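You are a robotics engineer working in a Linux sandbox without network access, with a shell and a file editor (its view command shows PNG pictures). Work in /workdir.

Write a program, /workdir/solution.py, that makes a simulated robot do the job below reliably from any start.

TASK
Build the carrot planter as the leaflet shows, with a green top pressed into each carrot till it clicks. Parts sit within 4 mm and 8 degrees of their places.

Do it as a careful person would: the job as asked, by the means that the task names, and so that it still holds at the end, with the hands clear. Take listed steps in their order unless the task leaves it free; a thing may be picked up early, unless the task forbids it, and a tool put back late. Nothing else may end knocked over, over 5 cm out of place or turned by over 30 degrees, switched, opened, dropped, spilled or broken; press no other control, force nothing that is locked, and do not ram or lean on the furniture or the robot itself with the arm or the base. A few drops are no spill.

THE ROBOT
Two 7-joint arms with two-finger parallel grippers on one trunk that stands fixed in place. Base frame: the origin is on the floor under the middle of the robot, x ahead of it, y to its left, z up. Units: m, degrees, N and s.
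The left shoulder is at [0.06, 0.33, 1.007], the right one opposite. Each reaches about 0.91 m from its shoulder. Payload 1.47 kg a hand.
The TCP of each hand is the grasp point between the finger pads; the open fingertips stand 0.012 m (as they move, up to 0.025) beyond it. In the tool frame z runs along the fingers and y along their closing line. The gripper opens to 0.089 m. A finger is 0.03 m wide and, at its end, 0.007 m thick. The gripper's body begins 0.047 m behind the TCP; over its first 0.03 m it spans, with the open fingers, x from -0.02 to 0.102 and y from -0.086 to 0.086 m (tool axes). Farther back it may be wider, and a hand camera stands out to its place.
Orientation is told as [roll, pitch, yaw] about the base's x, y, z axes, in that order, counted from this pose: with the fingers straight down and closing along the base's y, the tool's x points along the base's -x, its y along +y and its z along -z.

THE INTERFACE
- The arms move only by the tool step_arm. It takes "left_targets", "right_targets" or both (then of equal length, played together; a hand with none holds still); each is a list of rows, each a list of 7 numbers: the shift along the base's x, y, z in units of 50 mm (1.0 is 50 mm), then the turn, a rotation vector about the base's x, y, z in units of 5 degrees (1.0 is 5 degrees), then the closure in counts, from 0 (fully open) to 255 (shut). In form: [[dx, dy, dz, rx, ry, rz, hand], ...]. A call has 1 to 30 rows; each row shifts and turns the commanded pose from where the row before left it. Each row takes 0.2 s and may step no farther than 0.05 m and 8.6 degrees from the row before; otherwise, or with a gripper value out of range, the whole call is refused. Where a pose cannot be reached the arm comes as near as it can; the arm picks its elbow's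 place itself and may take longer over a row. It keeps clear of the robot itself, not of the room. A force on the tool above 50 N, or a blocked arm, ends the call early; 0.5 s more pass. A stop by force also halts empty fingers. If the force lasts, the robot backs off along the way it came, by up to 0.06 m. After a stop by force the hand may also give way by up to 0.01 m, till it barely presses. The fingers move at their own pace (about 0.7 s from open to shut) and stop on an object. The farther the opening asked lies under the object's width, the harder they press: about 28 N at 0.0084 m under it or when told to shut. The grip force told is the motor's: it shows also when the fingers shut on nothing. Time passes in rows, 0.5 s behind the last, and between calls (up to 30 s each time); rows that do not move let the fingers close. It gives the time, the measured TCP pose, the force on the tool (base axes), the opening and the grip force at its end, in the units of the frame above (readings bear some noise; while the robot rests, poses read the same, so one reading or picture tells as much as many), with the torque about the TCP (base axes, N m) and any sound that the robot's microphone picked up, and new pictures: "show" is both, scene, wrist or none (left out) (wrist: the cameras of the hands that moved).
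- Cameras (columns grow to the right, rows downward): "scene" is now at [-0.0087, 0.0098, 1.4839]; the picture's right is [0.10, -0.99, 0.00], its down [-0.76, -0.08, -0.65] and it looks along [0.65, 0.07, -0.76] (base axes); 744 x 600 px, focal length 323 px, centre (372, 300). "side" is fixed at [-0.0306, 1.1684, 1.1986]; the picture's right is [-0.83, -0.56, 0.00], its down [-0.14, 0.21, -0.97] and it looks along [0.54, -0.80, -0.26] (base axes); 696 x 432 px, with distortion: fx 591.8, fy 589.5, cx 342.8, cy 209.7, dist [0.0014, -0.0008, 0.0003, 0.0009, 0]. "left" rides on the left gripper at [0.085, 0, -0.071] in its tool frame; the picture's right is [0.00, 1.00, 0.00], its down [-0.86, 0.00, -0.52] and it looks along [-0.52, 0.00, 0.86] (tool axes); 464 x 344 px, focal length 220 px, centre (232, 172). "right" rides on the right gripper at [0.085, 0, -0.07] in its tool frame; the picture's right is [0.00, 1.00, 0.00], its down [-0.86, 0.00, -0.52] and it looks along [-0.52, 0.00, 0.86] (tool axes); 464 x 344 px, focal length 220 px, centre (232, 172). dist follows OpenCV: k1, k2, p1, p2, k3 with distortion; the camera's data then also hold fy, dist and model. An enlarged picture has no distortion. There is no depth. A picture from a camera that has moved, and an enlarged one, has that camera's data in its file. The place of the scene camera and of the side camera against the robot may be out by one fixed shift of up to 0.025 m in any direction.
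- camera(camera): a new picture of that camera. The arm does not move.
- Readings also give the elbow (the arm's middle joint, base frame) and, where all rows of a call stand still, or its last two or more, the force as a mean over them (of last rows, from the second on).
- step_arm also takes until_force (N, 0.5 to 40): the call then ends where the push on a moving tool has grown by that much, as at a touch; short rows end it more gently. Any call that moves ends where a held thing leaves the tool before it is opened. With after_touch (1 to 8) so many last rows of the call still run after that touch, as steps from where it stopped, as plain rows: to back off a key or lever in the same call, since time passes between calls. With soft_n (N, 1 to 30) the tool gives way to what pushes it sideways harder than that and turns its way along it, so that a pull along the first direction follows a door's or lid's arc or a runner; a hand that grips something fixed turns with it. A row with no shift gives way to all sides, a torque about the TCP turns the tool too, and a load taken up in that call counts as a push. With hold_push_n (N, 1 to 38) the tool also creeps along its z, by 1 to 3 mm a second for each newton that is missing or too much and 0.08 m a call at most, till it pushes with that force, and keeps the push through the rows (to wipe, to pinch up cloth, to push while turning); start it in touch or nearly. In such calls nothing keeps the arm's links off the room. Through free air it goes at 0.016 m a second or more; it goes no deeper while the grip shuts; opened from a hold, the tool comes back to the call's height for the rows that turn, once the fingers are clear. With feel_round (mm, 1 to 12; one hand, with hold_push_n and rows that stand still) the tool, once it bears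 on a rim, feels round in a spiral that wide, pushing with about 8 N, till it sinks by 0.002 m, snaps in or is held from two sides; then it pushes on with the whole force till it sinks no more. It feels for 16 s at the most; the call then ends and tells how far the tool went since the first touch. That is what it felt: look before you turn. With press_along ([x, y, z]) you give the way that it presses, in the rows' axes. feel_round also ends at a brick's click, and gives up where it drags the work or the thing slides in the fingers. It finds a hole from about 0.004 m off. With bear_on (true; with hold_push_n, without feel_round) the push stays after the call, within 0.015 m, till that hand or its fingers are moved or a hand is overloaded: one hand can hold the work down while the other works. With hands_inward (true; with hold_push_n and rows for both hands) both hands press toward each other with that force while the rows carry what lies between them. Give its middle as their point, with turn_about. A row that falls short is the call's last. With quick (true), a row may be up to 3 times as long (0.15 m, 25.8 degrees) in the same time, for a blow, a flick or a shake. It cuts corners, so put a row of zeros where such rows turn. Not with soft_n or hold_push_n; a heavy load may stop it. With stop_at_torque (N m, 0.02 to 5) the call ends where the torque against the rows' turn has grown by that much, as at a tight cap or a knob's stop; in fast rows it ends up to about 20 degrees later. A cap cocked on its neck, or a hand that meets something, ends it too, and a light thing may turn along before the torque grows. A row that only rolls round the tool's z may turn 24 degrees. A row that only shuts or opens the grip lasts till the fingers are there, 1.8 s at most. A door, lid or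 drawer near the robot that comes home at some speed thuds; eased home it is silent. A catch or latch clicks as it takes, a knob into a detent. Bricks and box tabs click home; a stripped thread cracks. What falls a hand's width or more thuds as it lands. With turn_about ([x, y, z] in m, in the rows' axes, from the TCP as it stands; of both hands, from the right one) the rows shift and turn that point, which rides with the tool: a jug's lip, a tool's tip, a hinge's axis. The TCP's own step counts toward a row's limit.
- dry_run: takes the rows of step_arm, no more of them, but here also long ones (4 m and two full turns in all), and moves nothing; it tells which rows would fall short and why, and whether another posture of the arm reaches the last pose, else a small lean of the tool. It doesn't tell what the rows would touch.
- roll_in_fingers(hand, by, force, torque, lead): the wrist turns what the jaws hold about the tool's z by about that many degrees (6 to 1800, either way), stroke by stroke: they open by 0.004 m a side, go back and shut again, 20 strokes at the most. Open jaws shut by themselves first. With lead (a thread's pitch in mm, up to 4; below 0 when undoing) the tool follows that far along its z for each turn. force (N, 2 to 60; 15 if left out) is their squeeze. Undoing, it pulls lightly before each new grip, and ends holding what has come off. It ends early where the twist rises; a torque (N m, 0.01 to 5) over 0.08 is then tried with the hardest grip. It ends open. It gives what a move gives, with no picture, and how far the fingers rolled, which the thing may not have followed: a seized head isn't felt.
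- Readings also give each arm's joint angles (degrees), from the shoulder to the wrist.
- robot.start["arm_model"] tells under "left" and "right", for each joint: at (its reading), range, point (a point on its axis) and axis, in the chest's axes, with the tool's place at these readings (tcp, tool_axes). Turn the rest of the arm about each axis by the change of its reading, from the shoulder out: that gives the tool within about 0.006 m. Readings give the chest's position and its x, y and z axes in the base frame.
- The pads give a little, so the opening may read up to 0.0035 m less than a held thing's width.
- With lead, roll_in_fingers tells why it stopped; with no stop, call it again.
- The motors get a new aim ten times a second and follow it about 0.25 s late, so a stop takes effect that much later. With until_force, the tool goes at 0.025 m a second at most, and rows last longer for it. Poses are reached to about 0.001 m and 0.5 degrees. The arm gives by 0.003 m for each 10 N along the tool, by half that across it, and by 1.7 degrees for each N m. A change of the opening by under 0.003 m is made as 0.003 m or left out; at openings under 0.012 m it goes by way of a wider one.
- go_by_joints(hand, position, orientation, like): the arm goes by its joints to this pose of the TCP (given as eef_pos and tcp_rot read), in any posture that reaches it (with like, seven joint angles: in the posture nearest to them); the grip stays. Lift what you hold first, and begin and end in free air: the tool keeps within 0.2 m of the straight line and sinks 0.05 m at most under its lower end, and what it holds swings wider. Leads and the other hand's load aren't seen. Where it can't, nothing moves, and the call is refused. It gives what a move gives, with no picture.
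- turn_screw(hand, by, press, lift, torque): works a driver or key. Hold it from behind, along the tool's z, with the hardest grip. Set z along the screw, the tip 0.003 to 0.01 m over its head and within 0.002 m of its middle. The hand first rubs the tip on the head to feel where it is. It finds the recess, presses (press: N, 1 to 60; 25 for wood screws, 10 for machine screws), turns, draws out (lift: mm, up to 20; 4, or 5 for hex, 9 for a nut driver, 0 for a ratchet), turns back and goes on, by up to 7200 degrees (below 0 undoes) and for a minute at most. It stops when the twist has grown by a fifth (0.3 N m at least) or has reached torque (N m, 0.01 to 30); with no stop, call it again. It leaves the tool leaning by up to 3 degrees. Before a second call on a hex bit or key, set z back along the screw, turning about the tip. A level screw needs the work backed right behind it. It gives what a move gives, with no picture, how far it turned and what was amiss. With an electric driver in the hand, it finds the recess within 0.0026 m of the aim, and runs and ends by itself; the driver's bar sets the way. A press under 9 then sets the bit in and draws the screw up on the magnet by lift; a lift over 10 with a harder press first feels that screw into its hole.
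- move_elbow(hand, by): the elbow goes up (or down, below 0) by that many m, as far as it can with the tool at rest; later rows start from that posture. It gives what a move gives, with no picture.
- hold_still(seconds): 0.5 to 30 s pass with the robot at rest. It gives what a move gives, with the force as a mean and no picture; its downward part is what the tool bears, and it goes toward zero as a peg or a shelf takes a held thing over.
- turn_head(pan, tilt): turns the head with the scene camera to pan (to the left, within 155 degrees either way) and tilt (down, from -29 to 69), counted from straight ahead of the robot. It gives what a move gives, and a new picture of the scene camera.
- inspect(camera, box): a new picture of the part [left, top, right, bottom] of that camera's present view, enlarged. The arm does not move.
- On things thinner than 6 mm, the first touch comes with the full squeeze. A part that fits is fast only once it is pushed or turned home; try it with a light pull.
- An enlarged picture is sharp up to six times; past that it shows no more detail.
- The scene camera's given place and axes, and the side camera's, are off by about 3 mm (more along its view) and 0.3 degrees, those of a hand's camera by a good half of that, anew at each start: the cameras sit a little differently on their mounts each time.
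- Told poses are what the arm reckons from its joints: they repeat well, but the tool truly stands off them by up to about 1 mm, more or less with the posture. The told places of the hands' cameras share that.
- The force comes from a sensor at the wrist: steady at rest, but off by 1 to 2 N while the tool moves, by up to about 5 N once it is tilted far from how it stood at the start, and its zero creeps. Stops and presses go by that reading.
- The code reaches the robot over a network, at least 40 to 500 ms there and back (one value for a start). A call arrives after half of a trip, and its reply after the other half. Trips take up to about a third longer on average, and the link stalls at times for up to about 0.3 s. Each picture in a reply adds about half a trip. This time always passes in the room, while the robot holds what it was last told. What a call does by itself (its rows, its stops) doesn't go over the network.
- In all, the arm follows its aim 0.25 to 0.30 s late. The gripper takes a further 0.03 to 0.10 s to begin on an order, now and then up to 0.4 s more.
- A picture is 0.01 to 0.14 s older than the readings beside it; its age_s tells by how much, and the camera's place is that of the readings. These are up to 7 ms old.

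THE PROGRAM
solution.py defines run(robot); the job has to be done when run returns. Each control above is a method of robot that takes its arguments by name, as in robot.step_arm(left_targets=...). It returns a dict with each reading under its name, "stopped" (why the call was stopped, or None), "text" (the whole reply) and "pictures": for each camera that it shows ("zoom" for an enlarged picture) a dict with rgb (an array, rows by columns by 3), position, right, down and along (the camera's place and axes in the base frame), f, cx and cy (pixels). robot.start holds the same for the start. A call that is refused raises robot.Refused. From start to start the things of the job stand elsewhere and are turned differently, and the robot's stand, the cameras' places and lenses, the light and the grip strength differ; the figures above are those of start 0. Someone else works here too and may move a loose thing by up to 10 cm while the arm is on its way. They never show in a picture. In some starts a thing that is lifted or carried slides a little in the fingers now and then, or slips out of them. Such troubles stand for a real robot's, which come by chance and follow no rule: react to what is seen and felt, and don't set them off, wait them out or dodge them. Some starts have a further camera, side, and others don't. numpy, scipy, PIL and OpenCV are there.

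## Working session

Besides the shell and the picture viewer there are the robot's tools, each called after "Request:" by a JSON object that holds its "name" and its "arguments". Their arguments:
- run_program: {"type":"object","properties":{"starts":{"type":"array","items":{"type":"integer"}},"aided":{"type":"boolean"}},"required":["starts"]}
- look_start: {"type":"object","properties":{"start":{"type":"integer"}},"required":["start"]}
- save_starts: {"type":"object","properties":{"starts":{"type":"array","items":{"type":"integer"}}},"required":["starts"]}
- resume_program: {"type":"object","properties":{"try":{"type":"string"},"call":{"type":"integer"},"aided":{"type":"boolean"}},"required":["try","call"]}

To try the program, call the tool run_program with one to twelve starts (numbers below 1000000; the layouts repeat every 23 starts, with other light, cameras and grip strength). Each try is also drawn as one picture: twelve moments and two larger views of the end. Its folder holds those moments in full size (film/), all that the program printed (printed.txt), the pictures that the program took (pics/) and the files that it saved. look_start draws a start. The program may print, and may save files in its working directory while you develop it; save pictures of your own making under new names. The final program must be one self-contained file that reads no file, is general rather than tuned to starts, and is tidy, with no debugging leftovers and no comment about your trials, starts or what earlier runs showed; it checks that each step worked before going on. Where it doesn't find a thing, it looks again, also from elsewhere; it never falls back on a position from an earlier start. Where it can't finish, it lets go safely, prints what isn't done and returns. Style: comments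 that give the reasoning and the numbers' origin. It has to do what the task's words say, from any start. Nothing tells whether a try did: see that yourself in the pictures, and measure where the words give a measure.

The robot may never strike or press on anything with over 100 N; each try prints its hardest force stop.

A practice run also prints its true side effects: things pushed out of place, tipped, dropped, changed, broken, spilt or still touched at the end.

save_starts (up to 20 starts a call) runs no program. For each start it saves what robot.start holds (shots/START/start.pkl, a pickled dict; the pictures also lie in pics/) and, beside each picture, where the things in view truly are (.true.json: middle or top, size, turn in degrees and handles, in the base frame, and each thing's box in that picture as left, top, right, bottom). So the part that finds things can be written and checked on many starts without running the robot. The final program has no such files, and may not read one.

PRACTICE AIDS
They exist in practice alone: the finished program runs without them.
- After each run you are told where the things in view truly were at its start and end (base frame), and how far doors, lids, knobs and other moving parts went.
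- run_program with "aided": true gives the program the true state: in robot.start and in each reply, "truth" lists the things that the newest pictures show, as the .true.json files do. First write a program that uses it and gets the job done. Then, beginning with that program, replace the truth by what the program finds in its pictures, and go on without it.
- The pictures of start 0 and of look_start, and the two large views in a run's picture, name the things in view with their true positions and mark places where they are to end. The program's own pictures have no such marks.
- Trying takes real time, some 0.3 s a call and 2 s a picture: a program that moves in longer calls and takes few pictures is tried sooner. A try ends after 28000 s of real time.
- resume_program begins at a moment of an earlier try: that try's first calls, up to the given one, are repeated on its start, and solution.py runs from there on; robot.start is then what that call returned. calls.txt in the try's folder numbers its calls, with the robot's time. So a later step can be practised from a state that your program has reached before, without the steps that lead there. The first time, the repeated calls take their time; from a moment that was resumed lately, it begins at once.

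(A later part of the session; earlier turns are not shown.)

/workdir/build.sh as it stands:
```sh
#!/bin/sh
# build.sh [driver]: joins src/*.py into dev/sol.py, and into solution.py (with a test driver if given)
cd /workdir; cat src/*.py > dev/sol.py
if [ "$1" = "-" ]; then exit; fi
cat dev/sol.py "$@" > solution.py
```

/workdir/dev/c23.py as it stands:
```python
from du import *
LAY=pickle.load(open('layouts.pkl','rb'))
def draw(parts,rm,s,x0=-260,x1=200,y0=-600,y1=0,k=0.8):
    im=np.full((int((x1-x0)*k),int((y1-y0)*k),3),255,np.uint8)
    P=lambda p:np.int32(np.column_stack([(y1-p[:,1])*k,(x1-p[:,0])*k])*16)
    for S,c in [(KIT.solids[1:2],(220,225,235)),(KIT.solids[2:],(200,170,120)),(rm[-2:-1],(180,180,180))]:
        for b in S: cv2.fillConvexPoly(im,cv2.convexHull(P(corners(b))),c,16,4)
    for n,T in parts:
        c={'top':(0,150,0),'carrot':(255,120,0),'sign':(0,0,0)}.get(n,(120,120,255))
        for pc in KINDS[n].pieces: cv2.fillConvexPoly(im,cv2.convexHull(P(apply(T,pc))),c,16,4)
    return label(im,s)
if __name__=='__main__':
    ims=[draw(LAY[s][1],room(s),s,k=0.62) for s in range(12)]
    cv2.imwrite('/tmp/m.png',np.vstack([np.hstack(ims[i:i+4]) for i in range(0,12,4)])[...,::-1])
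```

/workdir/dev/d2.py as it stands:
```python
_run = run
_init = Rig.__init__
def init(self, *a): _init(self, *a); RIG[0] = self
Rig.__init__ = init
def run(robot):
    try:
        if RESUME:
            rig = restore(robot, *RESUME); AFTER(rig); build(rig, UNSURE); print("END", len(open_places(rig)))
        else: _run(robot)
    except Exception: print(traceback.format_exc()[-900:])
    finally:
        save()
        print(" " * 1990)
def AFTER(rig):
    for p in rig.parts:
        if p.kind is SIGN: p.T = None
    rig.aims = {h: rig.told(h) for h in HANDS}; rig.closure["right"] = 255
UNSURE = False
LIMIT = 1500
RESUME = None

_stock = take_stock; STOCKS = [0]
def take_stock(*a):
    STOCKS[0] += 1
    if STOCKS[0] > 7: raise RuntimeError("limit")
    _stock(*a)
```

```bash
cd /workdir; cat src/55_find.py src/70_job.py
```

```text
# ----------------------------------------------------------------------------------------------------------
# Finding the kit and the parts
# ----------------------------------------------------------------------------------------------------------

# Spots on the table for each hand to look at, and from where: every corner is seen from two sides.
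VANTAGES = {"left": [((-60, 110, 30), (-0.4, 0.1, 1)), ((90, 320, 20), (-0.1, -0.3, 1)),
                     ((40, 400, 20), (-0.1, 0.6, 1)), ((-130, 340, 20), (-0.3, 0.3, 1))],
            "right": [((-20, -70, 30), (-0.2, -0.2, 1)), ((50, -270, 30), (-0.1, 0.55, 1)),
                      ((50, -320, 30), (-0.1, -0.45, 1)), ((-120, -320, 20), (-0.3, 0, 1))]}


def find_kit(rig):
    """Fixes the kit's frame from the scene camera, turning the head until it shows the mat; then the leaflet."""
    for pan, tilt in ((0, 50), (-20, 50), (20, 50), (0, 35), (-10, 60), (10, 42)):
        rig.calibration = Calibration()
        picture = rig.lenses["scene"] = rig.call("turn_head", pan=pan, tilt=tilt)["pictures"]["scene"]
        rig.calibration.base = inv(find_mat(rig.view("scene", picture))[0]) @ rig.calibration.base
        if rig.calibration.register("scene", rig.view("scene", picture), rig.scenery(), True, spread(7, 0.6)) > 0.65:
            break
    else:
        return False
    for hand in HANDS:
        rig.photograph(hand, learn=True)
    # Until it is found, the leaflet is taken to stand anywhere along the mat's far edge.
    rig.room = np.concatenate([ROOM] + [placed(pose((90, y, TABLE_Z)), LEAFLET) for y in (-150, 150)])
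    for hand in HANDS:
        rig.rest(hand)
    leaflet = find_leaflet(rig.photograph("scene", rectangle(170, 0, 80, 370, 100)))
    rig.room = np.concatenate([ROOM, placed(leaflet, LEAFLET)])
    return True


def survey(rig, scatter):
    """Views of the whole table from many sides, which also teach the calibration. `scatter` varies them."""
    views = []
    for hand in HANDS:
        rig.rest(OTHER[hand])
        rig.jaws(hand, FULL_OPENING)
        for spot, side in VANTAGES[hand]:
            spot, side = (spot, side) + scatter * RANDOM.normal(size=(2, 3)) * [(40, 70, 0), (0.25, 0.3, 0)]
            if rig.aim_camera(hand, spot[None], 270, lambda outward: angle(outward, side) / 5):
                views.append(rig.photograph(hand, learn=True))
    rig.rest(HANDS[-1])
    return views + [rig.photograph("scene", rectangle(-40, y, 240, 130, 0), True) for y in (380, 0, -380)]


def look_at(rig, cameras, points):
    """Enlarged views of the points from those of the cameras that have some of them in sight."""
    return [rig.photograph(camera, points) for camera in cameras
            if rig.outlook(camera).shows(points, KIT.solids).mean() > 0.15]


def filled_place(part):
    """The place in which a part sits within the task's 4 mm and 8 degrees, or None.

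    A carrot's turn about its length doesn't matter. Nor does a top's until it is pressed its last 2 mm home.
    """
    for place in [] if part.T is None else PLACES[part.kind]:
        tilt = min(difference(part.T, place @ turn)[1] for turn in part.kind.same)
        if part.kind is CARROT or part.kind is TOP and not part.clicked:
            tilt = angle(part.T[:3, 2], EZ)
        if tilt < 8 and np.linalg.norm(part.middle - apply(place, part.kind.middle)) < 4 + 2 * (part.kind is TOP):
            return place
    return None


def take_stock(rig, scatter):
    """Finds all parts that aren't known to be built in. Those with a last known pose are looked for there first.

    A part that is seen nowhere else, and that no close look has missed, is still where it was, but hidden.
    """
    views = survey(rig, scatter)
    for part in sorted((part for part in rig.parts if part.place is None), key=lambda part: part.T is None):
        found = search(part.kind, views, rig.others(part), part.T)
        if found is None or part.T is not None and difference(found, part.T)[0] > 4: say("stock", part.kind.name, part.T is not None and part.middle.round(), found is not None and apply(found, part.kind.middle).round())
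        if found is not None or part.doubtful:
            part.T = found
        part.place, part.doubtful = filled_place(part), False


def recognise(rig, part, views, prior, expected):
    """Checks in close views that a part is about where it is expected, and refines its pose."""
    T, _, share = fit(part.kind, expected, views, rig.scenery(part), prior)
    total, most = Evidence(part.kind, views, rig.others(part)).weigh(T)
    note(f"seen {len(views)}v {total:.0f}/{most:.0f}", part, T, share)
    if share < 0.5 or total < -0.3 * most:
        return False
    part.T = T
    return True


def confirm(rig, part, views, expected, slack=2.0):
    """Counts a part as built in only if the views show it in a place."""
    part.place = filled_place(part) if recognise(rig, part, views, spread(slack, slack), expected) else None
    if part.place is None:
        part.clicked = False
        raise Setback(f"the {part.kind.name} isn't seen in its place")


# ----------------------------------------------------------------------------------------------------------
# Taking a part and putting it in
# ----------------------------------------------------------------------------------------------------------

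# The wrist's force reading errs by up to 2 N in motion, so this is the lightest touch that can be told.
TOUCH = 2.5
# Holes and grooves catch a part from about 1 mm off. Where the pictures miss twice, spots around are tried.
AROUND = np.vstack([np.zeros((2, 3)), circle(0, 0, 1.2, 0, 6)[[0, 3, 1, 4, 2, 5]], circle(0, 0, 2.2, 0, 6)[:, [1, 0, 2]]])


def settle(rig, hand, T):
    if not rig.glide(hand, T, 5, until_force=8):
        raise Setback(f"the {hand} hand met something")


def go_to(rig, hand, chain, opening):
    """Takes a hand, with its jaws set, to the first of some postures."""
    rig.make_room(hand, chain)
    rig.jaws(hand, opening)
    rig.travel(hand, chain[0])


def look_again(rig, hand, part):
    """A last close look before a part is touched, since someone may have moved it."""
    points = apply(part.T, part.kind.points)
    expected = raised(part.T, max(0, np.max(ground(points, -3) - points[:, 2])))
    if not recognise(rig, part, look_at(rig, (hand, "scene"), points), spread((2, 2, 0.5), (1, 1, 4)), expected):
        part.doubtful = True
        raise Setback(f"the {part.kind.name} is not where it was")


def look_after(rig, hand, part, expected):
    """Finds how a part has come to lie that the hand has just left."""
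    views = look_at(rig, (hand, "scene"), apply(expected, part.kind.points))
    found = search(part.kind, views, rig.others(part), expected)
    part.T = expected if found is None else found
    if found is None:
        raise Setback(f"the {part.kind.name} isn't seen where it was left")
    note("laid", part, part.T, 1); say("   off", np.round(difference(part.T, expected), 1))


def shove(rig, move):
    """Nudges a part out of a corner with the shut fingertips. A part this light slides with well under 5 N."""
    part, hand, planned, tip = move.part, move.hand, move.part.T, apply(move.start, fingertip(0) * EZ)
    go_to(rig, hand, move.chain, 0)
    look_again(rig, hand, part)
    start = pose((apply(part.T @ inv(planned), tip) - tip) * (1, 1, 0)) @ move.start
    settle(rig, hand, backed(start, 35))
    rig.glide(hand, start, 1.6, until_force=TOUCH)
    say("short by", (inv(start) @ rig.tool(hand))[:3, 3].round(1), rig.force(hand).round(1))
    if difference(rig.tool(hand), start)[0] < 3:
        say("stroke", rig.glide(hand, pose(move.stroke) @ start, 2.5, until_force=5), rig.force(hand).round(1))
    settle(rig, hand, backed(pose(-5 * unit(move.stroke)) @ rig.aim(hand), APPROACH))
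    look_after(rig, hand, part, move.goal)


def take(rig, move):
    """Grasps and lifts the part. Returns False, with nothing touched, if a closer look calls for another grasp."""
    part, hand, pinch = move.part, move.hand, move.pinch
    go_to(rig, hand, np.vstack(move.chains), pinch.width + 2 * pinch.play)
    look_again(rig, hand, part)
    lying = levelled(part) @ move.turn
    # The grasp may shift a little on the pads if the hand has more room so, or has met something.
    shifts = np.array(list(itertools.product((0, -1.5, 1.5), (0, -0.7, 0.7, -1.4, 1.4), (0, -1))))
    tools = lying @ move.grasp @ pose(shifts)
    costs = tightness(tools, pinch.width, pinch.play, rig.scenery(part)) + np.abs(shifts) @ (0.6, 0.9, 1.2)
    if costs.min() == np.inf:
        return False
    settle(rig, hand, backed(tools[costs.argmin()], 30))
    for _ in range(3):
        tool = tools[costs.argmin()]
        settle(rig, hand, backed(tool, 22))
        unloaded = rig.force(hand)
        rig.glide(hand, tool, 1.6, until_force=TOUCH)
        say("short by", (inv(tool) @ rig.tool(hand))[:3, 3].round(1), rig.force(hand).round(1), shifts[costs.argmin()])
        if difference(rig.tool(hand), tool)[0] < 3:
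            break
        away = (tools - tool)[:, :2, 3]
        costs += 4 * ramp(np.linalg.norm(away, axis=1), 2, 0.5) - away @ (rig.force(hand) - unloaded)[:2]
    else:
        raise Setback(f"the fingers met something on their way to the {part.kind.name}")
    rig.jaws(hand, 0)
    say("gripped", rig.opening(hand), pinch.width, rig.force(hand).round(1))
    # The pads give by up to 3.5 mm.
    if not max(EMPTY, pinch.width - 4.5) < rig.opening(hand) < pinch.width + 3:
        rig.jaws(hand, pinch.width + 2 * pinch.play)
        raise Setback(f"the jaws haven't closed well on the {part.kind.name}")
    rig.held[hand], rig.snapped, move.origin = (part, inv(rig.tool(hand)) @ lying), False, lying
    if not rig.glide(hand, raised(tool, LIFT), 5, until_force=20):
        raise Setback(f"the {part.kind.name} is stuck")
    say("lifted", rig.opening(hand))
    if gaps(part.solids, KIT.solids) < 3:
        rig.lower(hand, -30, 5, until_force=20)
    return True


def measure(rig, move, slack):
    """Finds how the part sits in the hand, if it has shifted by about `slack`; else by searching more widely.

    It may slide along the pads and turn about their closing line. Flat faces can't rock between them.
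    """
    part, hand = move.part, move.hand
    views = look_at(rig, CAMERAS, apply(part.T, part.kind.points))
    R, pivot, results = np.kron(np.eye(2), rig.tool(hand)[:3, :3]), apply(part.T, move.pinch.spot), []
    for size in (slack, 3 * slack, 7):
        rock = 0.15 if move.pinch.flat else size
        prior = R @ spread((size, 0.5, size), (rock, 2.5 * size, rock)) @ R.T
        results.append(fit(part.kind, part.T, views, rig.scenery(part), prior, pivot))
        if results[-1][2] > 0.65:
            break
    T, _, share = max(results, key=lambda result: result[2])
    note(f"in hand {len(views)}v {len(results)}", part, T, share)
    if share < 0.4:
        raise Setback(f"the {part.kind.name} can't be made out in the hand")
    part.T, rig.held[hand] = T, (part, inv(rig.tool(hand)) @ T)
    if part.kind is TOP:
        # A carrot stands loosely, so its hole is measured in the same views.
        carrot = rig.occupant(PLACES[CARROT][[place is move.place for place in PLACES[TOP]].index(True)])
        T, _, share = fit(CARROT, carrot.place, views, rig.scenery(carrot), spread((1, 1, 0.5), 0.6))
        say("   crown", apply(T, 100 * EZ).round(1), share)
        if share > 0.5:
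            move.goal = pose(apply(T, 100 * EZ) - 10 * EZ, move.goal[:3, :3])


def enter(rig, move, offset):
    """Lowers the part into its place by feel. Returns False if it meets something on the way."""
    part, hand, entry = move.part, move.hand, HANDLING[move.part.kind].entry
    goal, seat = pose(offset) @ move.goal, rig.held[hand][1]
    heights = part.kind.corners @ goal[2, :3]
    foot = part.kind.corners[heights < heights.min() + 0.5]

    def height():
        return (part.T - goal)[2] @ np.append(foot.mean(0), 1)

    rig.trim(hand, raised(goal, entry + 2) @ inv(seat), apply(seat, foot))
    unloaded = rig.force(hand)[2]
    free = rig.lower(hand, height() - entry + 4.5, 0.6, until_force=TOUCH)
    say("ENTER", free, offset[:2].round(1), height() - entry, rig.force(hand)[2] - unloaded)
    if not free or rig.force(hand)[2] > unloaded + 1.2:
        return False
    # If the hand goes all the way down, it aims a little deeper, in order to feel the bottom.
    for force in (4, 8):
        if height() < move.slide + 6 or rig.glide(hand, raised(goal, move.slide + 4) @ inv(seat), 3, until_force=force):
            rig.glide(hand, raised(goal, move.slide or -3) @ inv(seat), 0.8, until_force=force)
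        say("down", height(), move.slide, rig.force(hand).round(1))
        if height() < move.slide + 3.5:
            return True
    return False


def let_go(rig, hand, release):
    """Opens each finger by `release` and draws the hand back."""
    rig.held.clear()
    rig.jaws(hand, rig.opening(hand) + 1 + 2 * release)
    settle(rig, hand, backed(rig.aim(hand), APPROACH))


def put(rig, move):
    """Carries the part to its place and lowers it in, while the free hand watches from the side."""
    part, hand, handling = move.part, move.hand, HANDLING[move.part.kind]
    rig.travel(hand, move.chains[1][2])
    # The hand's own camera tells least about what lies square to the closing line.
    closing, mouth = rig.tool(hand)[:3, 1], move.place[:3, 3] + handling.entry * EZ
    say("observer", rig.aim_camera(OTHER[hand], mouth + np.outer((3, HOVER), EZ), 260,
                   lambda outward: 6 * (1 - np.abs(outward @ closing)), (part,)))
    measure(rig, move, 2.5)
    snapshot(rig)
    for offset in AROUND:
        for _ in range(3):
            if np.max(difference(inv(rig.held[hand][1]), move.grasp)) > 2.5:
                adapt(rig, move)
                say("adapted", move.slide)
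            above = raised(pose(offset) @ move.goal, handling.entry + 3)
            if difference(above, part.T)[1] > 20:
                rig.lower(hand, -10, 5)
                rig.travel(hand, move.chains[1][2])
            rig.glide(hand, above @ inv(rig.held[hand][1]), 4, until_force=4)
            measure(rig, move, 0.8)
            if np.max(difference(above, part.T)) < 2.5:
                break
        if enter(rig, move, offset):
            break
        rig.lower(hand, part.middle[2] - apply(above, part.kind.middle)[2], 5)
    else:
        raise Setback(f"the {part.kind.name} doesn't go in")
    let_go(rig, hand, handling.release)
    part.T = move.goal
    confirm(rig, part, look_at(rig, CAMERAS, apply(part.T, part.kind.points)), move.goal)


def set_down(rig, hand, tool, release):
    """Lowers the hand toward a pose until the part touches, and lets go."""
    if rig.glide(hand, raised(tool, 12), 5, until_force=4):
        rig.glide(hand, tool, 1.6, until_force=TOUCH)
    let_go(rig, hand, release)


def lay(rig, move):
    """Puts the part down on a free spot and looks how it has come to lie."""
    part, hand = move.part, move.hand
    rig.travel(hand, move.chains[1][2])
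    set_down(rig, hand, raised(move.goal @ move.grasp, move.slide), 4)
    look_after(rig, hand, part, move.goal)


def press(rig, top):
    """Takes a top by its faces, which turns it into line, and pushes on its collar with the fingertips."""
    # The jaws must close across the planter, so the hand can only lean along it.
    R = rot(EX, np.arange(-40, 41, 10))[:, None] @ np.array([axes(-EZ, side * EY) for side in (-1, 1)])
    tools, obstacles = backed(top.place @ pose(15.5 * EZ, R.reshape(-1, 3, 3)), fingertip(8)), rig.scenery(top)
    costs, options = tightness(tools, 8, 17, obstacles) + tightness(tools, 8, 0, obstacles), []
    for hand, i in itertools.product(HANDS, np.flatnonzero(costs < np.inf)):
        chain, cost = way_cost(rig, hand, tools[i], 10, 42, obstacles, rig.joints(hand))
        options.append((costs[i] + cost + top.tries * RANDOM.random(), hand, tools[i], chain))
    cost, hand, tool, chain = min(options, key=lambda option: option[0], default=(np.inf,) * 4)
    if cost == np.inf:
        raise Setback("no hand can press the top")
    say("press", hand, cost, angle(tool[:3, 2], -EZ))
    go_to(rig, hand, chain, 42)
    settle(rig, hand, tool)
    rig.jaws(hand, 0)
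    if not 4 < rig.opening(hand) < 11:
        top.T = top.place = None
        raise Setback(f"the jaws shut to {rig.opening(hand):.0f} mm on the top")
    # The arm is springy, so the push grows by a few newtons a step, to beyond the 35 N that a push fit may need.
    # It also bends sideways under the load, which is evened out by giving way to the sideways force.
    unloaded, push = rig.force(hand), np.zeros(3)
    for _ in range(25):
        if rig.snapped or push[2] > 39:
            top.clicked = True
            break
        rig.glide(hand, pose([*(0.3 * push[:2]), -2.5]) @ rig.aim(hand), 1.3)
        push = rig.force(hand) - unloaded
        say("push", rig.opening(hand), (rig.tool(hand) - tool)[:3, 3].round(1), push.round(1))
    rig.glide(hand, pose(np.append(tool[:2, 3], rig.tool(hand)[2, 3]), tool[:3, :3]), 3)
    let_go(rig, hand, 4)
    confirm(rig, top, look_at(rig, CAMERAS, apply(top.place, TOP.points)), top.place)
    if not top.clicked:
        raise Setback("the top hasn't clicked home")


# ----------------------------------------------------------------------------------------------------------
# The job
# ----------------------------------------------------------------------------------------------------------

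def withdraw(rig, hand):
    """Brings a hand out into free air: upward if it holds a part, else opened and the way that has most room."""
    if hand in rig.held:
        for _ in range(5):
            if gaps(rig.held[hand][0].solids, rig.scenery(rig.held[hand][0])) < 12:
                rig.lower(hand, -20, 5, until_force=20)
        return
    if rig.closure[hand] == 255:
        rig.jaws(hand, rig.opening(hand) + 7)
    tool, solids = rig.tool(hand), hand_solids(rig.opening(hand))
    if gaps(placed(tool, solids), rig.scenery()) < 15:
        ways = np.array([np.linspace(tool, end, 6) for end in (backed(tool, APPROACH), raised(tool, APPROACH))])
        rig.glide(hand, ways[gaps(placed(ways, solids), rig.scenery(), 1).sum(1).argmax(), -1], 5, until_force=15)


def free_hands(rig, move):
    """After a setback: a part that is still held goes back to where it was taken from."""
    for hand in HANDS:
        withdraw(rig, hand)
    if rig.held:
        rig.travel(move.hand, move.chains[0][2])
        set_down(rig, move.hand, move.origin @ inv(rig.held[move.hand][1]), move.pinch.play)


def loose_tops(rig):
    return [part for part in rig.parts if part.kind is TOP and part.place is not None and not part.clicked]


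def check_planter(rig):
    """Takes the hands away and looks whether the tops and the sign still stand in their places."""
    for hand in HANDS:
        rig.rest(hand)
    views = [rig.photograph("scene", rectangle(0, -30, 40, 150, 110))]
    for part in rig.parts:
        if part.kind in (TOP, SIGN):
            # One view tells little about depth, so the fit may hardly move the part: it is there or it isn't.
            confirm(rig, part, views, part.T, 0.3)


def build(rig, unsure=True):
    """Does one step after the other. After any setback it frees the hands and looks at everything afresh."""
    move, setbacks = None, 0
    for _ in range(90):
        try:
            if unsure:
                free_hands(rig, move)
                if setbacks > 16:
                    return
                take_stock(rig, min(setbacks / 3, 1))
                unsure = False
            snapshot(rig)
            for top in loose_tops(rig):
                top.tries += 1
                press(rig, top)
                snapshot(rig)
            if not open_places(rig):
                check_planter(rig)
                return
            kind = open_places(rig)[0][0]
            move = choose(rig, kind)
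            if not move:
                raise Setback(f"no {kind.name} is seen that can be taken")
            print(len(LOG), desc(move), rig.readings["t"])
            move.part.tries += 1
            if isinstance(move, Shove):
                shove(rig, move)
            elif take(rig, move):
                (lay if move.place is None else put)(rig, move)
                move.part.tries -= 1
        except Setback as setback:
            print(f"Setback: {setback}")
            unsure, setbacks = True, setbacks + 1


def run(robot):
    rig = Rig(robot, [Part(kind, pose(SLOTS[kind][i]) if kind in SLOTS else None)
                      for kind, places in PLACES.items() for i in range(len(places))])
    try:
        if find_kit(rig):
            build(rig)
            for hand in HANDS:
                rig.rest(hand)
    except Setback as setback:
        print(f"Setback: {setback}")
    undone = [f"a {kind.name} to put in" for kind, _ in open_places(rig)] + ["a top to press home"] * len(loose_tops(rig))
    print("Not done: " + ", ".join(undone) if undone else "The planter is built.")
```

```bash
cd /workdir; cat src/50_rig.py
```

```text
# ----------------------------------------------------------------------------------------------------------
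# Moving and looking
# ----------------------------------------------------------------------------------------------------------

class Setback(Exception):
    """Something went wrong that a fresh look and another try may mend."""


class Refusal(Setback):
    """The robot has refused a call, and nothing has moved."""


class Part:
    """One part: its pose T (None while unknown), and its place in the planter once it is built in.

    A `doubtful` pose only says where to look first.
    """

    def __init__(self, kind, T):
        self.kind, self.T, self.place = kind, T, None
        self.tries, self.clicked, self.doubtful = 0, False, True

    @property
    def solids(self):
        return placed(self.T, self.kind.solids)

    @property
    def middle(self):
        return apply(self.T, self.kind.middle)


class Rig:
    """The robot among the parts. All poses that go in and out are in the kit's frame."""

    def __init__(self, robot, parts):
        self.robot, self.readings, self.parts = robot, robot.start, parts
        self.calibration, self.room = Calibration(), ROOM
        # What the hands were last told, in the base frame: rows count from there and not from where they are.
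        self.aims, self.closure = {hand: self.told(hand) for hand in HANDS}, dict.fromkeys(HANDS, 0)
        # For a hand that holds a part: the part, and its pose in the tool's frame.
        self.held = {}
        self.snapped, self.lenses = False, dict(robot.start["pictures"])

    def call(self, control, **arguments):
        try:
            reply = getattr(self.robot, control)(**arguments)
        except self.robot.Refused as refusal:
            raise Refusal(f"{control} was refused: {refusal}") from None
        if "left_eef_pos" in reply:
            self.readings = reply
            self.snapped |= any(sound in reply["text"].partition("heard:")[2] for sound in ("snap", "click"))
            for hand, (part, seat) in self.held.items():
                part.T = self.tool(hand) @ seat
                if self.opening(hand) < EMPTY or "left the tool" in (reply["stopped"] or ""):
                    self.held, self.aims, part.T = {}, {side: self.told(side) for side in HANDS}, None
                    raise Setback(f"the {part.kind.name} has left the fingers")
        return reply

    def told(self, hand):
        R = Rotation.from_euler("xyz", self.readings[hand + "_tcp_rot"], degrees=True).as_matrix() @ FINGERS_DOWN
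        return pose(1000 * np.array(self.readings[hand + "_eef_pos"]), R)

    def tool(self, hand):
        return self.calibration.base @ self.told(hand)

    def aim(self, hand):
        return self.calibration.base @ self.aims[hand]

    def joints(self, hand):
        return np.array(self.readings[hand + "_joint angles"], float)

    def opening(self, hand):
        return 1000 * self.readings[hand + "_opening"]

    def force(self, hand):
        return self.calibration.base[:3, :3] @ self.readings[hand + "_ft_force"]

    def frames(self, hand, joints):
        return self.calibration.base @ link_frames(hand, joints)

    def body(self, hand, joints=None):
        """The solids of an arm with its hand, as it stands or at the given joint angles."""
        frames = self.frames(hand, self.joints(hand) if joints is None else joints)
        return np.concatenate([arm_solids(hand, frames), placed(self.calibration.base, COLUMN[hand]),
                               placed(self.tool(hand) if joints is None else frames[4],
                                      hand_solids(self.opening(hand)))])

    def occupant(self, place):
        return next((part for part in self.parts if part.place is place), None)

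    def others(self, *left_out):
        return [part.solids for part in self.parts if part.T is not None and part not in left_out]

    def scenery(self, *left_out):
        """All solids but the arms and the given parts."""
        return np.concatenate([KIT.solids, self.room, placed(self.calibration.base, TRUNK), *self.others(*left_out)])

    def clearance(self, hand, joints, obstacles, carried=None):
        """How far the arm, and the solids that it carries, stay from the obstacles and from the arm itself."""
        frames = self.frames(hand, joints)
        links = arm_solids(hand, frames)
        column = np.broadcast_to(placed(self.calibration.base, COLUMN[hand]), links[:, :1].shape)
        inner = placed(inv(frames[4]), np.concatenate([column, links[:, :7]], 1))
        least = np.minimum(gaps(links, obstacles, 50) - 10, gaps(inner, hand_solids(60), 40))
        if carried is not None:
            least = np.minimum(least, gaps(placed(frames[4], carried), obstacles, 30))
        return least

    def posture(self, hand, way, obstacles, near):
        """The cheapest joint angles for a row of tool poses that are to be passed in straight lines, and the cost."""
        chain, cost = [], 0.0
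        for T in way:
            family = postures(hand, inv(self.calibration.base) @ T)
            if not len(family):
                return None, np.inf
            if chain:
                jumps = np.linalg.norm(chain[-1][:, None] - family, axis=2)
                cost = cost + np.where(jumps.min(1) > 60, np.inf, (jumps.min(1) / 30) ** 2)
                chain.append(family[jumps.argmin(1)])
            else:
                chain.append(evenly(family, 50))
        chain = np.array(chain)
        spare = np.minimum(chain - JOINT_LOW, JOINT_HIGH - chain).min(0)
        clear = self.clearance(hand, chain.reshape(-1, 7), obstacles).reshape(len(way), -1).min(0)
        # A high elbow stays off the table, and one on its own side out of the scene camera's view.
        _, outward, up = ((link_frames(hand, chain[0])[1][:, :3, 3] - SHOULDER[hand]) * np.sign(SHOULDER[hand])).T
        cost = (cost + 3 * np.sum(ramp(spare, 22, 0) ** 2, 1) + np.where(clear < 5, np.inf, 4 * ramp(clear, 35, 5))
                + 2 * ramp(up, 150, -100) + 2 * ramp(outward, -50, -220) + np.linalg.norm(chain[0] - near, axis=1) / 120)
        # To bend the wrist backward, the arm has to pass close by a singular posture.
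        cost += 2 * ramp(chain[0, :, 5], 25, 5)
        return chain[:, cost.argmin()], cost.min()

    def route(self, hand, goal):
        """Joint angles to pass on the way to the goal: the shortest free path through ever more random stops."""
        part, seat = self.held.get(hand, (None, None))
        obstacles = np.concatenate([self.scenery(part), self.body(OTHER[hand])])
        carried = np.concatenate([hand_solids(self.opening(hand))] + ([placed(seat, part.kind.solids)] if part else []))
        middle = np.append(apply(seat, part.kind.middle) if part else np.zeros(3), 1)
        ends = np.array([self.joints(hand), goal])
        at_ends, tools = self.clearance(hand, ends, obstacles, carried), self.frames(hand, ends)[4]
        if at_ends[1] < 1:
            return None

        def free(joints):
            # The ends may be tight; away from them the margin grows.
            margin = np.min(at_ends - 2 + 0.5 * np.abs(joints[:, None] - ends).max(2), 1).clip(max=berth)
            # A part is carried low and well clear of the table's edge, so that it comes to no harm if it should slip.
            x, y, z, _ = (self.frames(hand, np.vstack([ends, joints]))[4] @ middle).T
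            low = ((x > min(10 * berth - 350, x[:2].min() - 12)) & (np.abs(y) < 600) & (z < z[:2].max() + 110))[2:]
            return (self.clearance(hand, joints, obstacles, carried) >= margin) & (low | (part is None))

        def stop(scatter):
            share = np.clip(RANDOM.uniform(-0.2, 1.2), 0, 1)
            joints = ends[0] + share * (ends[1] - ends[0]) + RANDOM.normal(0, scatter, 7)
            T = self.frames(hand, joints)[4]
            T[:3, 3] = (tools[0] + share * (tools[1] - tools[0]))[:3, 3] + RANDOM.normal(0, 2 * scatter, 3)
            family = postures(hand, inv(self.calibration.base) @ raised(T, RANDOM.uniform(0, 100 + 2 * scatter)))
            return family[np.argsort(np.linalg.norm(family - joints, axis=1))[:1]]

        # The berth that is given to things and to the table's edge is wide at first, and shrinks if need be.
        stops, passable = ends, {}
        for berth, scatter in itertools.product((22, 17, 12), (3, 10, 20, 35, 50, 70)):
            lengths = np.linalg.norm(stops[:, None] - stops, axis=2)
            lengths += 25 + lengths ** 2 / 500
            while len(passable) < 8 * len(stops):
                for (i, j), verdict in passable.items():
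                    lengths[i, j] = lengths[j, i] = lengths[i, j] * verdict
                previous, path = dijkstra(lengths, indices=1, return_predecessors=True)[1], [0]
                while previous[path[-1]] >= 0:
                    path.append(previous[path[-1]])
                if len(path) == 1:
                    break
                for i, j in itertools.pairwise(path):
                    if (i, j) not in passable:
                        line = np.linspace(stops[i], stops[j], int(np.abs(stops[i] - stops[j]).max() / 2) + 3)
                        passable[i, j] = free(line[2::6]).all() and free(line).all()
                    if not passable[i, j]:
                        break
                else:
                    return stops[path[1:]]
            more = np.vstack([ends] + [stop(scatter) for _ in range(40)])
            stops = np.vstack([stops, more[2:][free(more)[2:]]])
        return None

    def swing(self, hand, goal):
        """Goes straight in the joints, in parts where go_by_joints would bulge too far or refuses the whole."""
        start = self.joints(hand)
        tools = link_frames(hand, np.linspace(start, goal, 9))[4]
        points, reply = tools[:, :3, 3], None
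        if (np.linalg.norm(points - np.linspace(points[0], points[-1], 9), axis=1).max() < 150
                and points[:, 2].min() > points[::8, 2].min() - 35):
            euler = Rotation.from_matrix(tools[-1, :3, :3] @ FINGERS_DOWN).as_euler("xyz", degrees=True)
            try:
                reply = self.call("go_by_joints", hand=hand, position=(points[-1] / 1000).tolist(),
                                  orientation=euler.tolist(), like=goal.tolist())
            except Refusal:
                if np.abs(goal - start).max() < 8:
                    raise
        if reply is None:
            self.swing(hand, start + RANDOM.uniform(0.4, 0.6) * (goal - start))
            self.swing(hand, goal)
        elif reply["stopped"]:
            self.aims[hand] = self.told(hand)
            raise Setback(f"the {hand} arm was stopped: {reply['stopped']}")
        else:
            self.aims[hand] = tools[-1]

    def follow(self, hand, goal):
        """Goes to the joint angles through free air, if there is a way."""
        path = self.route(hand, goal) if np.abs(goal - self.joints(hand)).max() > 0.3 else []
        for joints in [] if path is None else path:
            self.swing(hand, joints)
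        return path is not None

    def travel(self, hand, goal):
        """The same, with the other arm making way if it has to."""
        if not (self.follow(hand, goal) or self.rest(OTHER[hand]) and self.follow(hand, goal)):
            raise Setback(f"the {hand} arm finds no free way")

    def rest(self, hand):
        """Folds an arm up over its shoulder, out of the other's way and of the scene camera's view."""
        if np.abs(self.joints(hand)[:6] - REST).max() < 8:
            return True
        rolls = sorted((-90, 0, 90), key=lambda roll: abs(roll - self.joints(hand)[6]))
        return any(self.follow(hand, np.append(REST, roll)) for roll in rolls)

    def make_room(self, hand, chain):
        """Takes the other arm away if it stands near any of the postures that this one is about to take."""
        if self.clearance(hand, chain, self.body(OTHER[hand]), hand_solids(FULL_OPENING)).min() < 29:
            self.rest(OTHER[hand])

    def glide(self, hand, T, pace=20.0, **options):
        """Moves the tool straight to T, by `pace` in each row of 0.2 s. Tells whether it got there unstopped."""
        start, end = self.aims[hand], inv(self.calibration.base) @ T
        shift = end[:3, 3] - start[:3, 3]
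        turn = Rotation.from_matrix(end[:3, :3] @ start[:3, :3].T).as_rotvec(degrees=True)
        count = min(30, int(max(np.linalg.norm(shift) / pace, np.linalg.norm(turn) / min(pace, 6))) + 1)
        # The robot rounds each row to 0.1 mm, which must not add up.
        steps = np.diff(np.round(np.linspace(0, shift, count + 1), 1), axis=0)
        rows = [[*(step / 50).tolist(), *(turn / count / 5).tolist(), self.closure[hand]] for step in steps]
        stopped = self.call("step_arm", **{hand + "_targets": rows}, **options)["stopped"]
        if stopped:
            share = np.clip((self.told(hand) - start)[:3, 3] @ shift / (shift @ shift + 1e-6), 0, 1)
            end = pose(start[:3, 3] + share * shift, self.told(hand)[:3, :3] if turn @ turn > 1 else end[:3, :3])
        self.aims[hand] = end
        return not stopped

    def lower(self, hand, by, pace, **options):
        return self.glide(hand, raised(self.aim(hand), -by), pace, **options)

    def trim(self, hand, T, points):
        """Brings some points of the tool's frame right over or under the spots that the pose T gives them.

        The arm only moves in steps of 1 mm and half a degree, but a mix of both moves the points finer.
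        """
        now, goal, aim = self.told(hand), inv(self.calibration.base) @ T, self.aims[hand]
        turns = Rotation.from_rotvec(list(itertools.product((0, -0.5, 0.5, -1, 1), repeat=3)), degrees=True)
        misses = apply(goal, points) - now[:3, 3] - points @ now[:3, :3].T @ turns.inv().as_matrix()
        shifts = np.round(misses.mean(1))
        slants = np.degrees((turns * Rotation.from_matrix(now[:3, :3] @ goal[:3, :3].T)).magnitude())
        costs = np.linalg.norm((misses - shifts[:, None]) * (1, 1, 0.3), axis=2).max(1) + 0.15 * slants
        best = costs.argmin()
        if shifts[0, :2].any() or costs[0] > costs[best] + 0.15:
            self.glide(hand, self.calibration.base @ pose(aim[:3, 3] + shifts[best], turns[best].as_matrix() @ aim[:3, :3]))

    def jaws(self, hand, opening):
        self.closure[hand] = int(round(255 * np.clip(1 - opening / FULL_OPENING, 0, 1)))
        self.call("step_arm", **{hand + "_targets": [[0] * 6 + [self.closure[hand]]]})

    def view(self, camera, picture):
        return View(picture, self.calibration.camera_pose(camera, picture),
                    np.concatenate([self.room, *map(self.body, HANDS)]), self.calibration.balance(camera))

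    def outlook(self, camera):
        """A view from where the camera is now, good for its geometry only: the picture in it is an old one."""
        view = self.view(camera, self.lenses[camera])
        if camera in HANDS:
            view.T = self.tool(camera) @ CAMERA_ON_HAND @ self.calibration.mounts[camera]
        return view

    def photograph(self, camera, points=None, learn=False):
        """A new view, registered on the kit; enlarged about the points, if any are given."""
        if points is None:
            picture = self.call("camera", camera=camera)["pictures"][camera]
        else:
            outlook = self.outlook(camera)
            pixels, scale = outlook.project(points)
            # Some of the surroundings come along, for their edges tell where the camera is.
            margin = 35 * np.median(scale)
            low, high = (np.clip(corner, 0, outlook.size) for corner in (pixels.min(0) - margin, pixels.max(0) + margin))
            half = outlook.size / 2 * max(1 / 6, *((high - low) / outlook.size))
            centre = np.clip((low + high) / 2, half, outlook.size - half)
            corners = np.round([*(centre - half), *(centre + half)]).astype(int).tolist()
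            picture = self.call("inspect", camera=camera, box=corners)["pictures"]["zoom"]
        view = self.view(camera, picture)
        self.calibration.register(camera, view, self.scenery(), learn)
        return view

    def aim_camera(self, hand, points, distance, dislike, left_out=()):
        """Brings a hand's camera to where it sees the points, from a direction with little `dislike`."""
        turns = grid(np.arange(0, 360, 12), np.arange(5, 76, 10)).reshape(-1, 2)
        R = rot(EZ, turns[:, 0]) @ rot(EY, turns[:, 1])
        target, outward, scenery = points.mean(0), R[:, :, 2], self.scenery(*left_out)
        obstacles = np.concatenate([scenery, self.body(OTHER[hand])])
        blocked = np.mean([first_hit(point, outward, obstacles) < distance for point in points], 0)
        # The points are to show above the picture's middle, since the fingers cover its lower part.
        R = R[:, None] @ rot(EZ, np.arange(0, 360, 30)) @ rot(EX, 180 - 12)
        tools = (pose(target + distance * outward[:, None], R) @ inv(CAMERA_ON_HAND)).reshape(-1, 4, 4)
        costs = np.repeat(dislike(outward) + 12 * blocked, R.shape[1]) + RANDOM.random(len(tools))
        costs += 20 * ramp(stretch(hand, inv(self.calibration.base) @ tools), 560, 660) + 20 * (tools[:, 2, 2] > 0.2)
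        # Arms that have to cross seldom find a way.
        apart = (tools - self.tool(OTHER[hand]))[:, 1] @ (0, 0, -150, 1) * np.sign(SHOULDER[hand][1])
        costs += 6 * ramp(apart, 100, -50)
        obstacles, order = np.concatenate([self.scenery(), self.body(OTHER[hand])]), np.argsort(costs)[:500]
        order = order[gaps(placed(tools[order], hand_solids(FULL_OPENING)), obstacles, 40) > 35]
        options = []
        for i in order[:30]:
            chain, cost = self.posture(hand, [tools[i]], obstacles, self.joints(hand))
            if cost < np.inf:
                options.append((cost + costs[i], chain[0]))
        for _ in range(3):
            if not options:
                break
            joints = min(options, key=lambda option: option[0])[1]
            if self.follow(hand, joints):
                return True
            options = [option for option in options if np.linalg.norm(option[1] - joints) > 50]
        return False
```

```bash
cd /workdir; ./build.sh -; cd dev; cat c9.py; cat c36.py; cat c37.py
```

```text
from du import *
import types
LAY=pickle.load(open('layouts.pkl','rb'))
def fake(B,parts,rm):
    st={'pictures':{}}
    for h in HANDS: st[h+'_joint angles']=np.append(REST,0);st[h+'_opening']=.088;st[h+'_tcp_rot']=[0,0,0];st[h+'_eef_pos']=[0,0,0]
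    P=[]
    for n,T in parts: P.append(Part(KINDS[n],None));P[-1].T=T.copy()
    rig=Rig(types.SimpleNamespace(start=st),P);rig.calibration.base=B;rig.room=rm;return rig
def desc(m):
    pk=m.part.T@m.turn@m.grasp; pt=m.goal@m.grasp; pad=apply(inv(m.grasp),m.pinch.spot)
    return f"{m.hand[0]} w{m.pinch.width:.0f} d{fingertip(m.pinch.width)-pad[2]:.1f} o{pad[0]:.0f} t{angle(pk[:3,2],-EZ):.0f}>{angle(pt[:3,2],-EZ):.0f} az{np.degrees(np.arctan2(pt[1,2],pt[0,2])):.0f} sl{m.slide:.0f} c{m.cost:.1f}"
def fgap(rig,m):
    return float(gaps(placed(levelled(m.part)@m.turn@m.grasp,finger_solids(m.pinch.width+2*m.pinch.play)),rig.scenery(m.part)[2:],9))
SH=[]
def go(rig,verbose=True):
    out=[]
    while open_places(rig):
        kind,place=open_places(rig)[0]
        if SKIP and kind not in (TOP,SIGN) or "c" in sys.argv[1] and kind in (TOP,SIGN):
            p=[p for p in rig.parts if p.kind is kind and p.place is None][0];p.T=p.place=place;continue
        for tries in range(7):
            t0=time.time()
            m=choose(rig,kind)
            if isinstance(m,Shove):
                out.append(f"[shove {m.part.middle.round()} by {m.stroke.round()} t{angle(m.start[:3,2],-EZ):.0f} turn {difference(m.goal,m.part.T)[1]:.0f} c{m.cost:.0f} {time.time()-t0:.0f}s]");SH.append((rig.room,[(p.kind.name,p.T) for p in rig.parts],m));m.part.T=m.goal;continue
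            if m: m.aside=m.place is None
            if not m: print(' '.join(out),'FAIL',kind.name,[p.middle.round() for p in rig.parts if p.kind is kind and p.place is None]); return False
            if verbose: print('  ','ASIDE'*m.aside,m.part.kind.name,m.part.middle.round(),m.goal[:2,3].round() if m.aside else '',desc(m),f'g{fgap(rig,m):.1f} {time.time()-t0:.1f}s',flush=True)
            out.append(f"{'*'*m.aside}{m.part.kind.name[0] if m.part.kind is not SIGN else 'SIGN'}{m.pinch.width:.0f}:{m.cost:.0f}"+(f"(g{fgap(rig,m):.1f})" if fgap(rig,m)<2 else ''))
            m.part.T=m.goal; rig.readings[m.hand+'_joint angles']=m.chains[1][0]
            if not m.aside: m.part.T=m.part.place=place; break
        else: print(' '.join(out),'LOOP'); return False
    print(' '.join(out),flush=True);return True
SKIP='s' in sys.argv[1]
if __name__=='__main__':
    for s in map(int,sys.argv[2:]):
        t=time.time();print('L',s,inv(LAY[s][0])[:2,3].round(),end=' '); go(fake(*LAY[s],room(s)),'v' in sys.argv[1])
    pickle.dump([(r,p,m.part.kind.name,m.start,m.stroke,m.goal) for r,p,m in SH],open(f'/tmp/sh{sys.argv[2]}.pkl','wb'))
from c23 import *
rig=state('025_start1',347)
part=[p for p in rig.parts if p.kind is CARROT and p.place is None][0]; print(part.T.round(2), inv(rig.calibration.base)[:3,3])
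im=draw([(p.kind.name,p.T) for p in rig.parts if p.T is not None],rig.room,1,-100,300,0,500,1.2)
cv2.imwrite('/tmp/m.png',im[...,::-1])
for k in range(5):
    t=time.time(); m=plan_shove(rig,part); print(m and (m.stroke.round(),m.start[:3,3].round(),angle(m.start[:3,2],-EZ).round(),m.cost),time.time()-t)
# regression: first stock-taking of recorded runs
from c33 import *
for r in sys.argv[1:]:
    L,S=surveys(r); ds=S[0]; V=[run_view(d) for d in ds]; t=time.time()
    parts=[Part(kind, pose(SLOTS[kind][i]) if kind in SLOTS else None) for kind, places in PLACES.items() for i in range(len(places))]
    out=[]
    for p in sorted(parts,key=lambda p:p.T is None):
        p.T=search(p.kind,V,[q.solids for q in parts if q is not p and q.T is not None],p.T); P=truths(L,ds,p.kind)
        out.append(p.kind.name[:2]+(' NONE' if p.T is None else f"{np.linalg.norm(P-p.middle,axis=1).min():.1f}"))
    print(r,*out,f"{time.time()-t:.0f}s",flush=True)
```

```bash
cd /workdir/dev; (timeout 560 python c9.py a 1 > /tmp/o1.txt 2>&1 &) ; timeout 560 python c9.py a 9 > /tmp/o2.txt 2>&1; sleep 5; cat /tmp/o1.txt /tmp/o2.txt
```

```text
L 1 [685.  -2.] s6:5 s6:4 e6:18 e6:13 s58:6 c29:9 c29:10 c29:15 *c26:13 c29:11 *c29:16 c29:10 *t60:11 t32:10 *t3:17(g1.8) t32:10 *SIGN10:16 t32:14 t32:12 *t33:8 t32:13 SIGN72:16
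L 9 [ 700. -102.] s6:4 s6:5 e6:15 e6:17 s58:6 c29:9 c29:12 c29:11 [shove [-102.  316.   13.] by [ 7. 81. -0.] t46 turn 1 c-8 21s] c29:15 [shove [-63. 277.  13.] by [-16. -63.  -0.] t1 turn 0 c-3 18s] *c26:9 c29:10 t32:6 t8:6 *t33:13(g1.5) t32:10 *SIGN10:16 *t60:9 t32:11 *t33:13 t32:10 SIGN72:14
```

```bash
cd /workdir/dev; (timeout 500 python c36.py > /tmp/o3.txt 2>&1 &) ; timeout 560 python c37.py 026_start26 026_start29 026_start30 026_start31 026_start33 026_start35 025_start0 025_start1 025_start4 2>&1 | tail -12; cat /tmp/o1.txt /tmp/o3.txt
```

```text
026_start26 si1.1 si1.4 en1.1 en1.1 so1.7 si1.7 ca0.8 ca0.9 ca0.5 ca1.1 ca0.8 to1.2 to1.4 to1.2 to1.1 to1.3 33s
026_start29 si1.2 si0.5 en0.7 en0.6 so0.6 si0.6 ca0.5 ca0.8 ca0.3 ca0.7 ca1.0 to0.6 to0.8 to0.5 to0.8 to0.3 29s
026_start30 si0.9 si0.9 en0.8 en0.9 so1.5 si0.6 ca0.5 ca1.3 ca1.0 ca0.7 ca0.7 to0.8 to0.8 to1.1 to0.7 to1.2 30s
026_start31 si0.9 si0.6 en1.0 en0.7 so0.7 si1.3 ca0.4 ca0.9 ca0.6 ca0.5 ca0.6 to0.5 to0.9 to0.7 to0.6 to0.9 32s
026_start33 si0.6 si0.8 en0.3 en0.5 so0.4 si1.7 ca0.4 ca0.6 ca0.3 ca0.5 ca0.5 to0.4 to0.9 to0.5 to1.3 to0.8 34s
026_start35 si0.7 si0.9 en0.5 en0.8 so1.2 si1.2 ca0.9 ca1.1 ca0.7 ca1.1 ca0.6 to1.0 to1.4 to0.7 to2.1 to0.5 32s
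025_start0 si1.8 si1.0 en2.3 en2.3 so2.4 si1.3 ca2.9 ca1.8 ca1.8 ca2.3 ca2.4 to2.5 to2.7 to2.2 to2.2 to3.0 33s
025_start1 si0.7 si0.3 en0.2 en0.8 so0.7 si1.5 ca0.7 ca0.2 ca0.9 ca1.0 ca0.8 to0.7 to1.3 to0.8 to0.9 to1.7 33s
025_start4 si0.5 si1.4 en0.8 en0.3 so0.6 si1.1 ca0.6 ca1.1 ca0.3 ca0.2 ca1.3 to1.1 to0.8 to0.3 to1.7 to0.7 34s
L 1 [685.  -2.] s6:5 s6:4 e6:18 e6:13 s58:6 c29:9 c29:10 c29:15 *c26:13 c29:11 *c29:16 c29:10 *t60:11 t32:10 *t3:17(g1.8) t32:10 *SIGN10:16 t32:14 t32:12 *t33:8 t32:13 SIGN72:16
[[ -0.16  -0.89   0.43  98.07]
 [  0.15   0.41   0.9  168.6 ]
 [ -0.97   0.21   0.07   1.14]
 [  0.     0.     0.     1.  ]] [685.09  -2.22 747.46]
(array([-29., -55.,  -0.]), array([139., 280.,  39.]), np.float64(25.0), np.float64(-9.106765006487542)) 3.213470697402954
(array([-29., -74.,  -0.]), array([136., 279.,  41.]), np.float64(19.0), np.float64(-7.295409086757997)) 3.274853229522705
None 3.0793395042419434
(array([-29., -77.,  -0.]), array([136., 281.,  20.]), np.float64(10.0), np.float64(5.050784455190186)) 2.77213978767395
(array([-35., -65.,  -0.]), array([137., 273.,  40.]), np.float64(29.0), np.float64(-0.32112210147165987)) 2.9673781394958496
```

```bash
cd /workdir; ./build.sh dev/drv_common.py dev/d2.py; python -c "import ast;ast.parse(open('solution.py').read())"; cat dev/sumry.py; cat show.sh; df -h /workdir | tail -1
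```

```text
import sys,re,glob
# compact digest of a run's log: one line per move, with only the unusual numbers
for d in sorted(sum((glob.glob(f'/workdir/runs/{a}*') for a in sys.argv[1:]),[])):
    out=[d.split('/')[-1]+':']
    for l in open(d+'/printed.txt'):
        l=' '.join(l.split()).replace('[ ','[')
        if not l: continue
        n=(re.match(r'\[(\d+)\]',l) or [0,''])[1]
        nums=lambda s:[float(x) for x in re.findall(r'-?\d+\.?\d*',s)]
        if m:=re.match(r'(\d+) (ASIDE )?([a-z ]+) \[.*\] (\w) w(\d+) d\S+ o\S+ tilt (\S+) az\S+ slide (\d+) cost (\S+)',l):
            out.append(f"| {m[1]}{'*' if m[2] else ' '}{m[3].split()[0]} {m[4]}{m[5]} {m[6]} c{float(m[8]):.0f}")
        elif m:=re.search(r'seen (\d)v (-?\d+)/(\d+) (\w+).* share (\S+) moved \[(.*?)\]',l):
            if float(m[5])<0.65 or int(m[2])<=0 or max(map(abs,nums(m[6])))>2.2: out.append(f"({n} seen {m[4]} {m[1]}v {m[2]}/{m[3]} s{m[5]} mv[{m[6]}])")
        elif m:=re.search(r'in hand (\d)v (\d) .* share (\S+) moved \[(.*?)\] \[(.*?)\]',l):
            if float(m[3])<0.6 or max(map(abs,nums(m[4])+nums(m[5])))>3.5 or m[1]=='1': out.append(f"({n} hand {m[1]}v s{m[3]} [{m[4]}][{m[5]}])")
        elif 'short by' in l:
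            if max(map(abs,nums(l)[1:4]))>2.4: out.append(f"({n} short {nums(l)[1:4]})")
        elif 'gripped' in l:
            v=nums(l);g=v[1]
            if abs(v[1]-v[2])>1.5 or max(map(abs,v[3:6]))>4: out.append(f"({n} grip {v[1:]})")
        elif 'lifted' in l:
            if abs(nums(l)[1]-g)>0.7: out.append(f"({n} lifted {nums(l)[1]})")
        elif 'observer' in l:
            if 'False' in l: out.append(f'({n} NO OBSERVER)')
        elif 'ENTER' in l:
            if 'False' in l: out.append(f'({n} miss)')
        elif ' down ' in l:
            v=nums(l)
            if v[1]-v[2]>3.4: out.append(f'({n} down {v[1]})')
        elif 'crown' in l:
            if nums(l)[-1]<=0.5: out.append('nc')
        elif ' push ' in l: push=nums(l)[-1]; out[-1:]=[out[-1],f'F{push:.0f}'] if out[-1][0]!='F' else [f'F{push:.0f}']
        elif 'heard: snap' in l or ' laid ' in l or 'adapted' in l: pass
        elif ' press ' in l and l[0]=='[': out.append('P'+l.split()[2][0])
        elif ' off ' in l:
            if max(nums(l)[1:])>6: out.append(f'({n} off {nums(l)[1:]})')
        else: out.append('{'+l[:130]+'}')
    print(' '.join(out))
#!/bin/sh
# show.sh RUN [grep -E pattern to keep]
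grep -v '^ *$' /workdir/runs/$1*/printed.txt | grep -E "${2:-.}" | sed 's/  */ /g; s/\[ /[/g' | cut -c1-150
/dev/vda        252G  4.1G   78G   6% /
```

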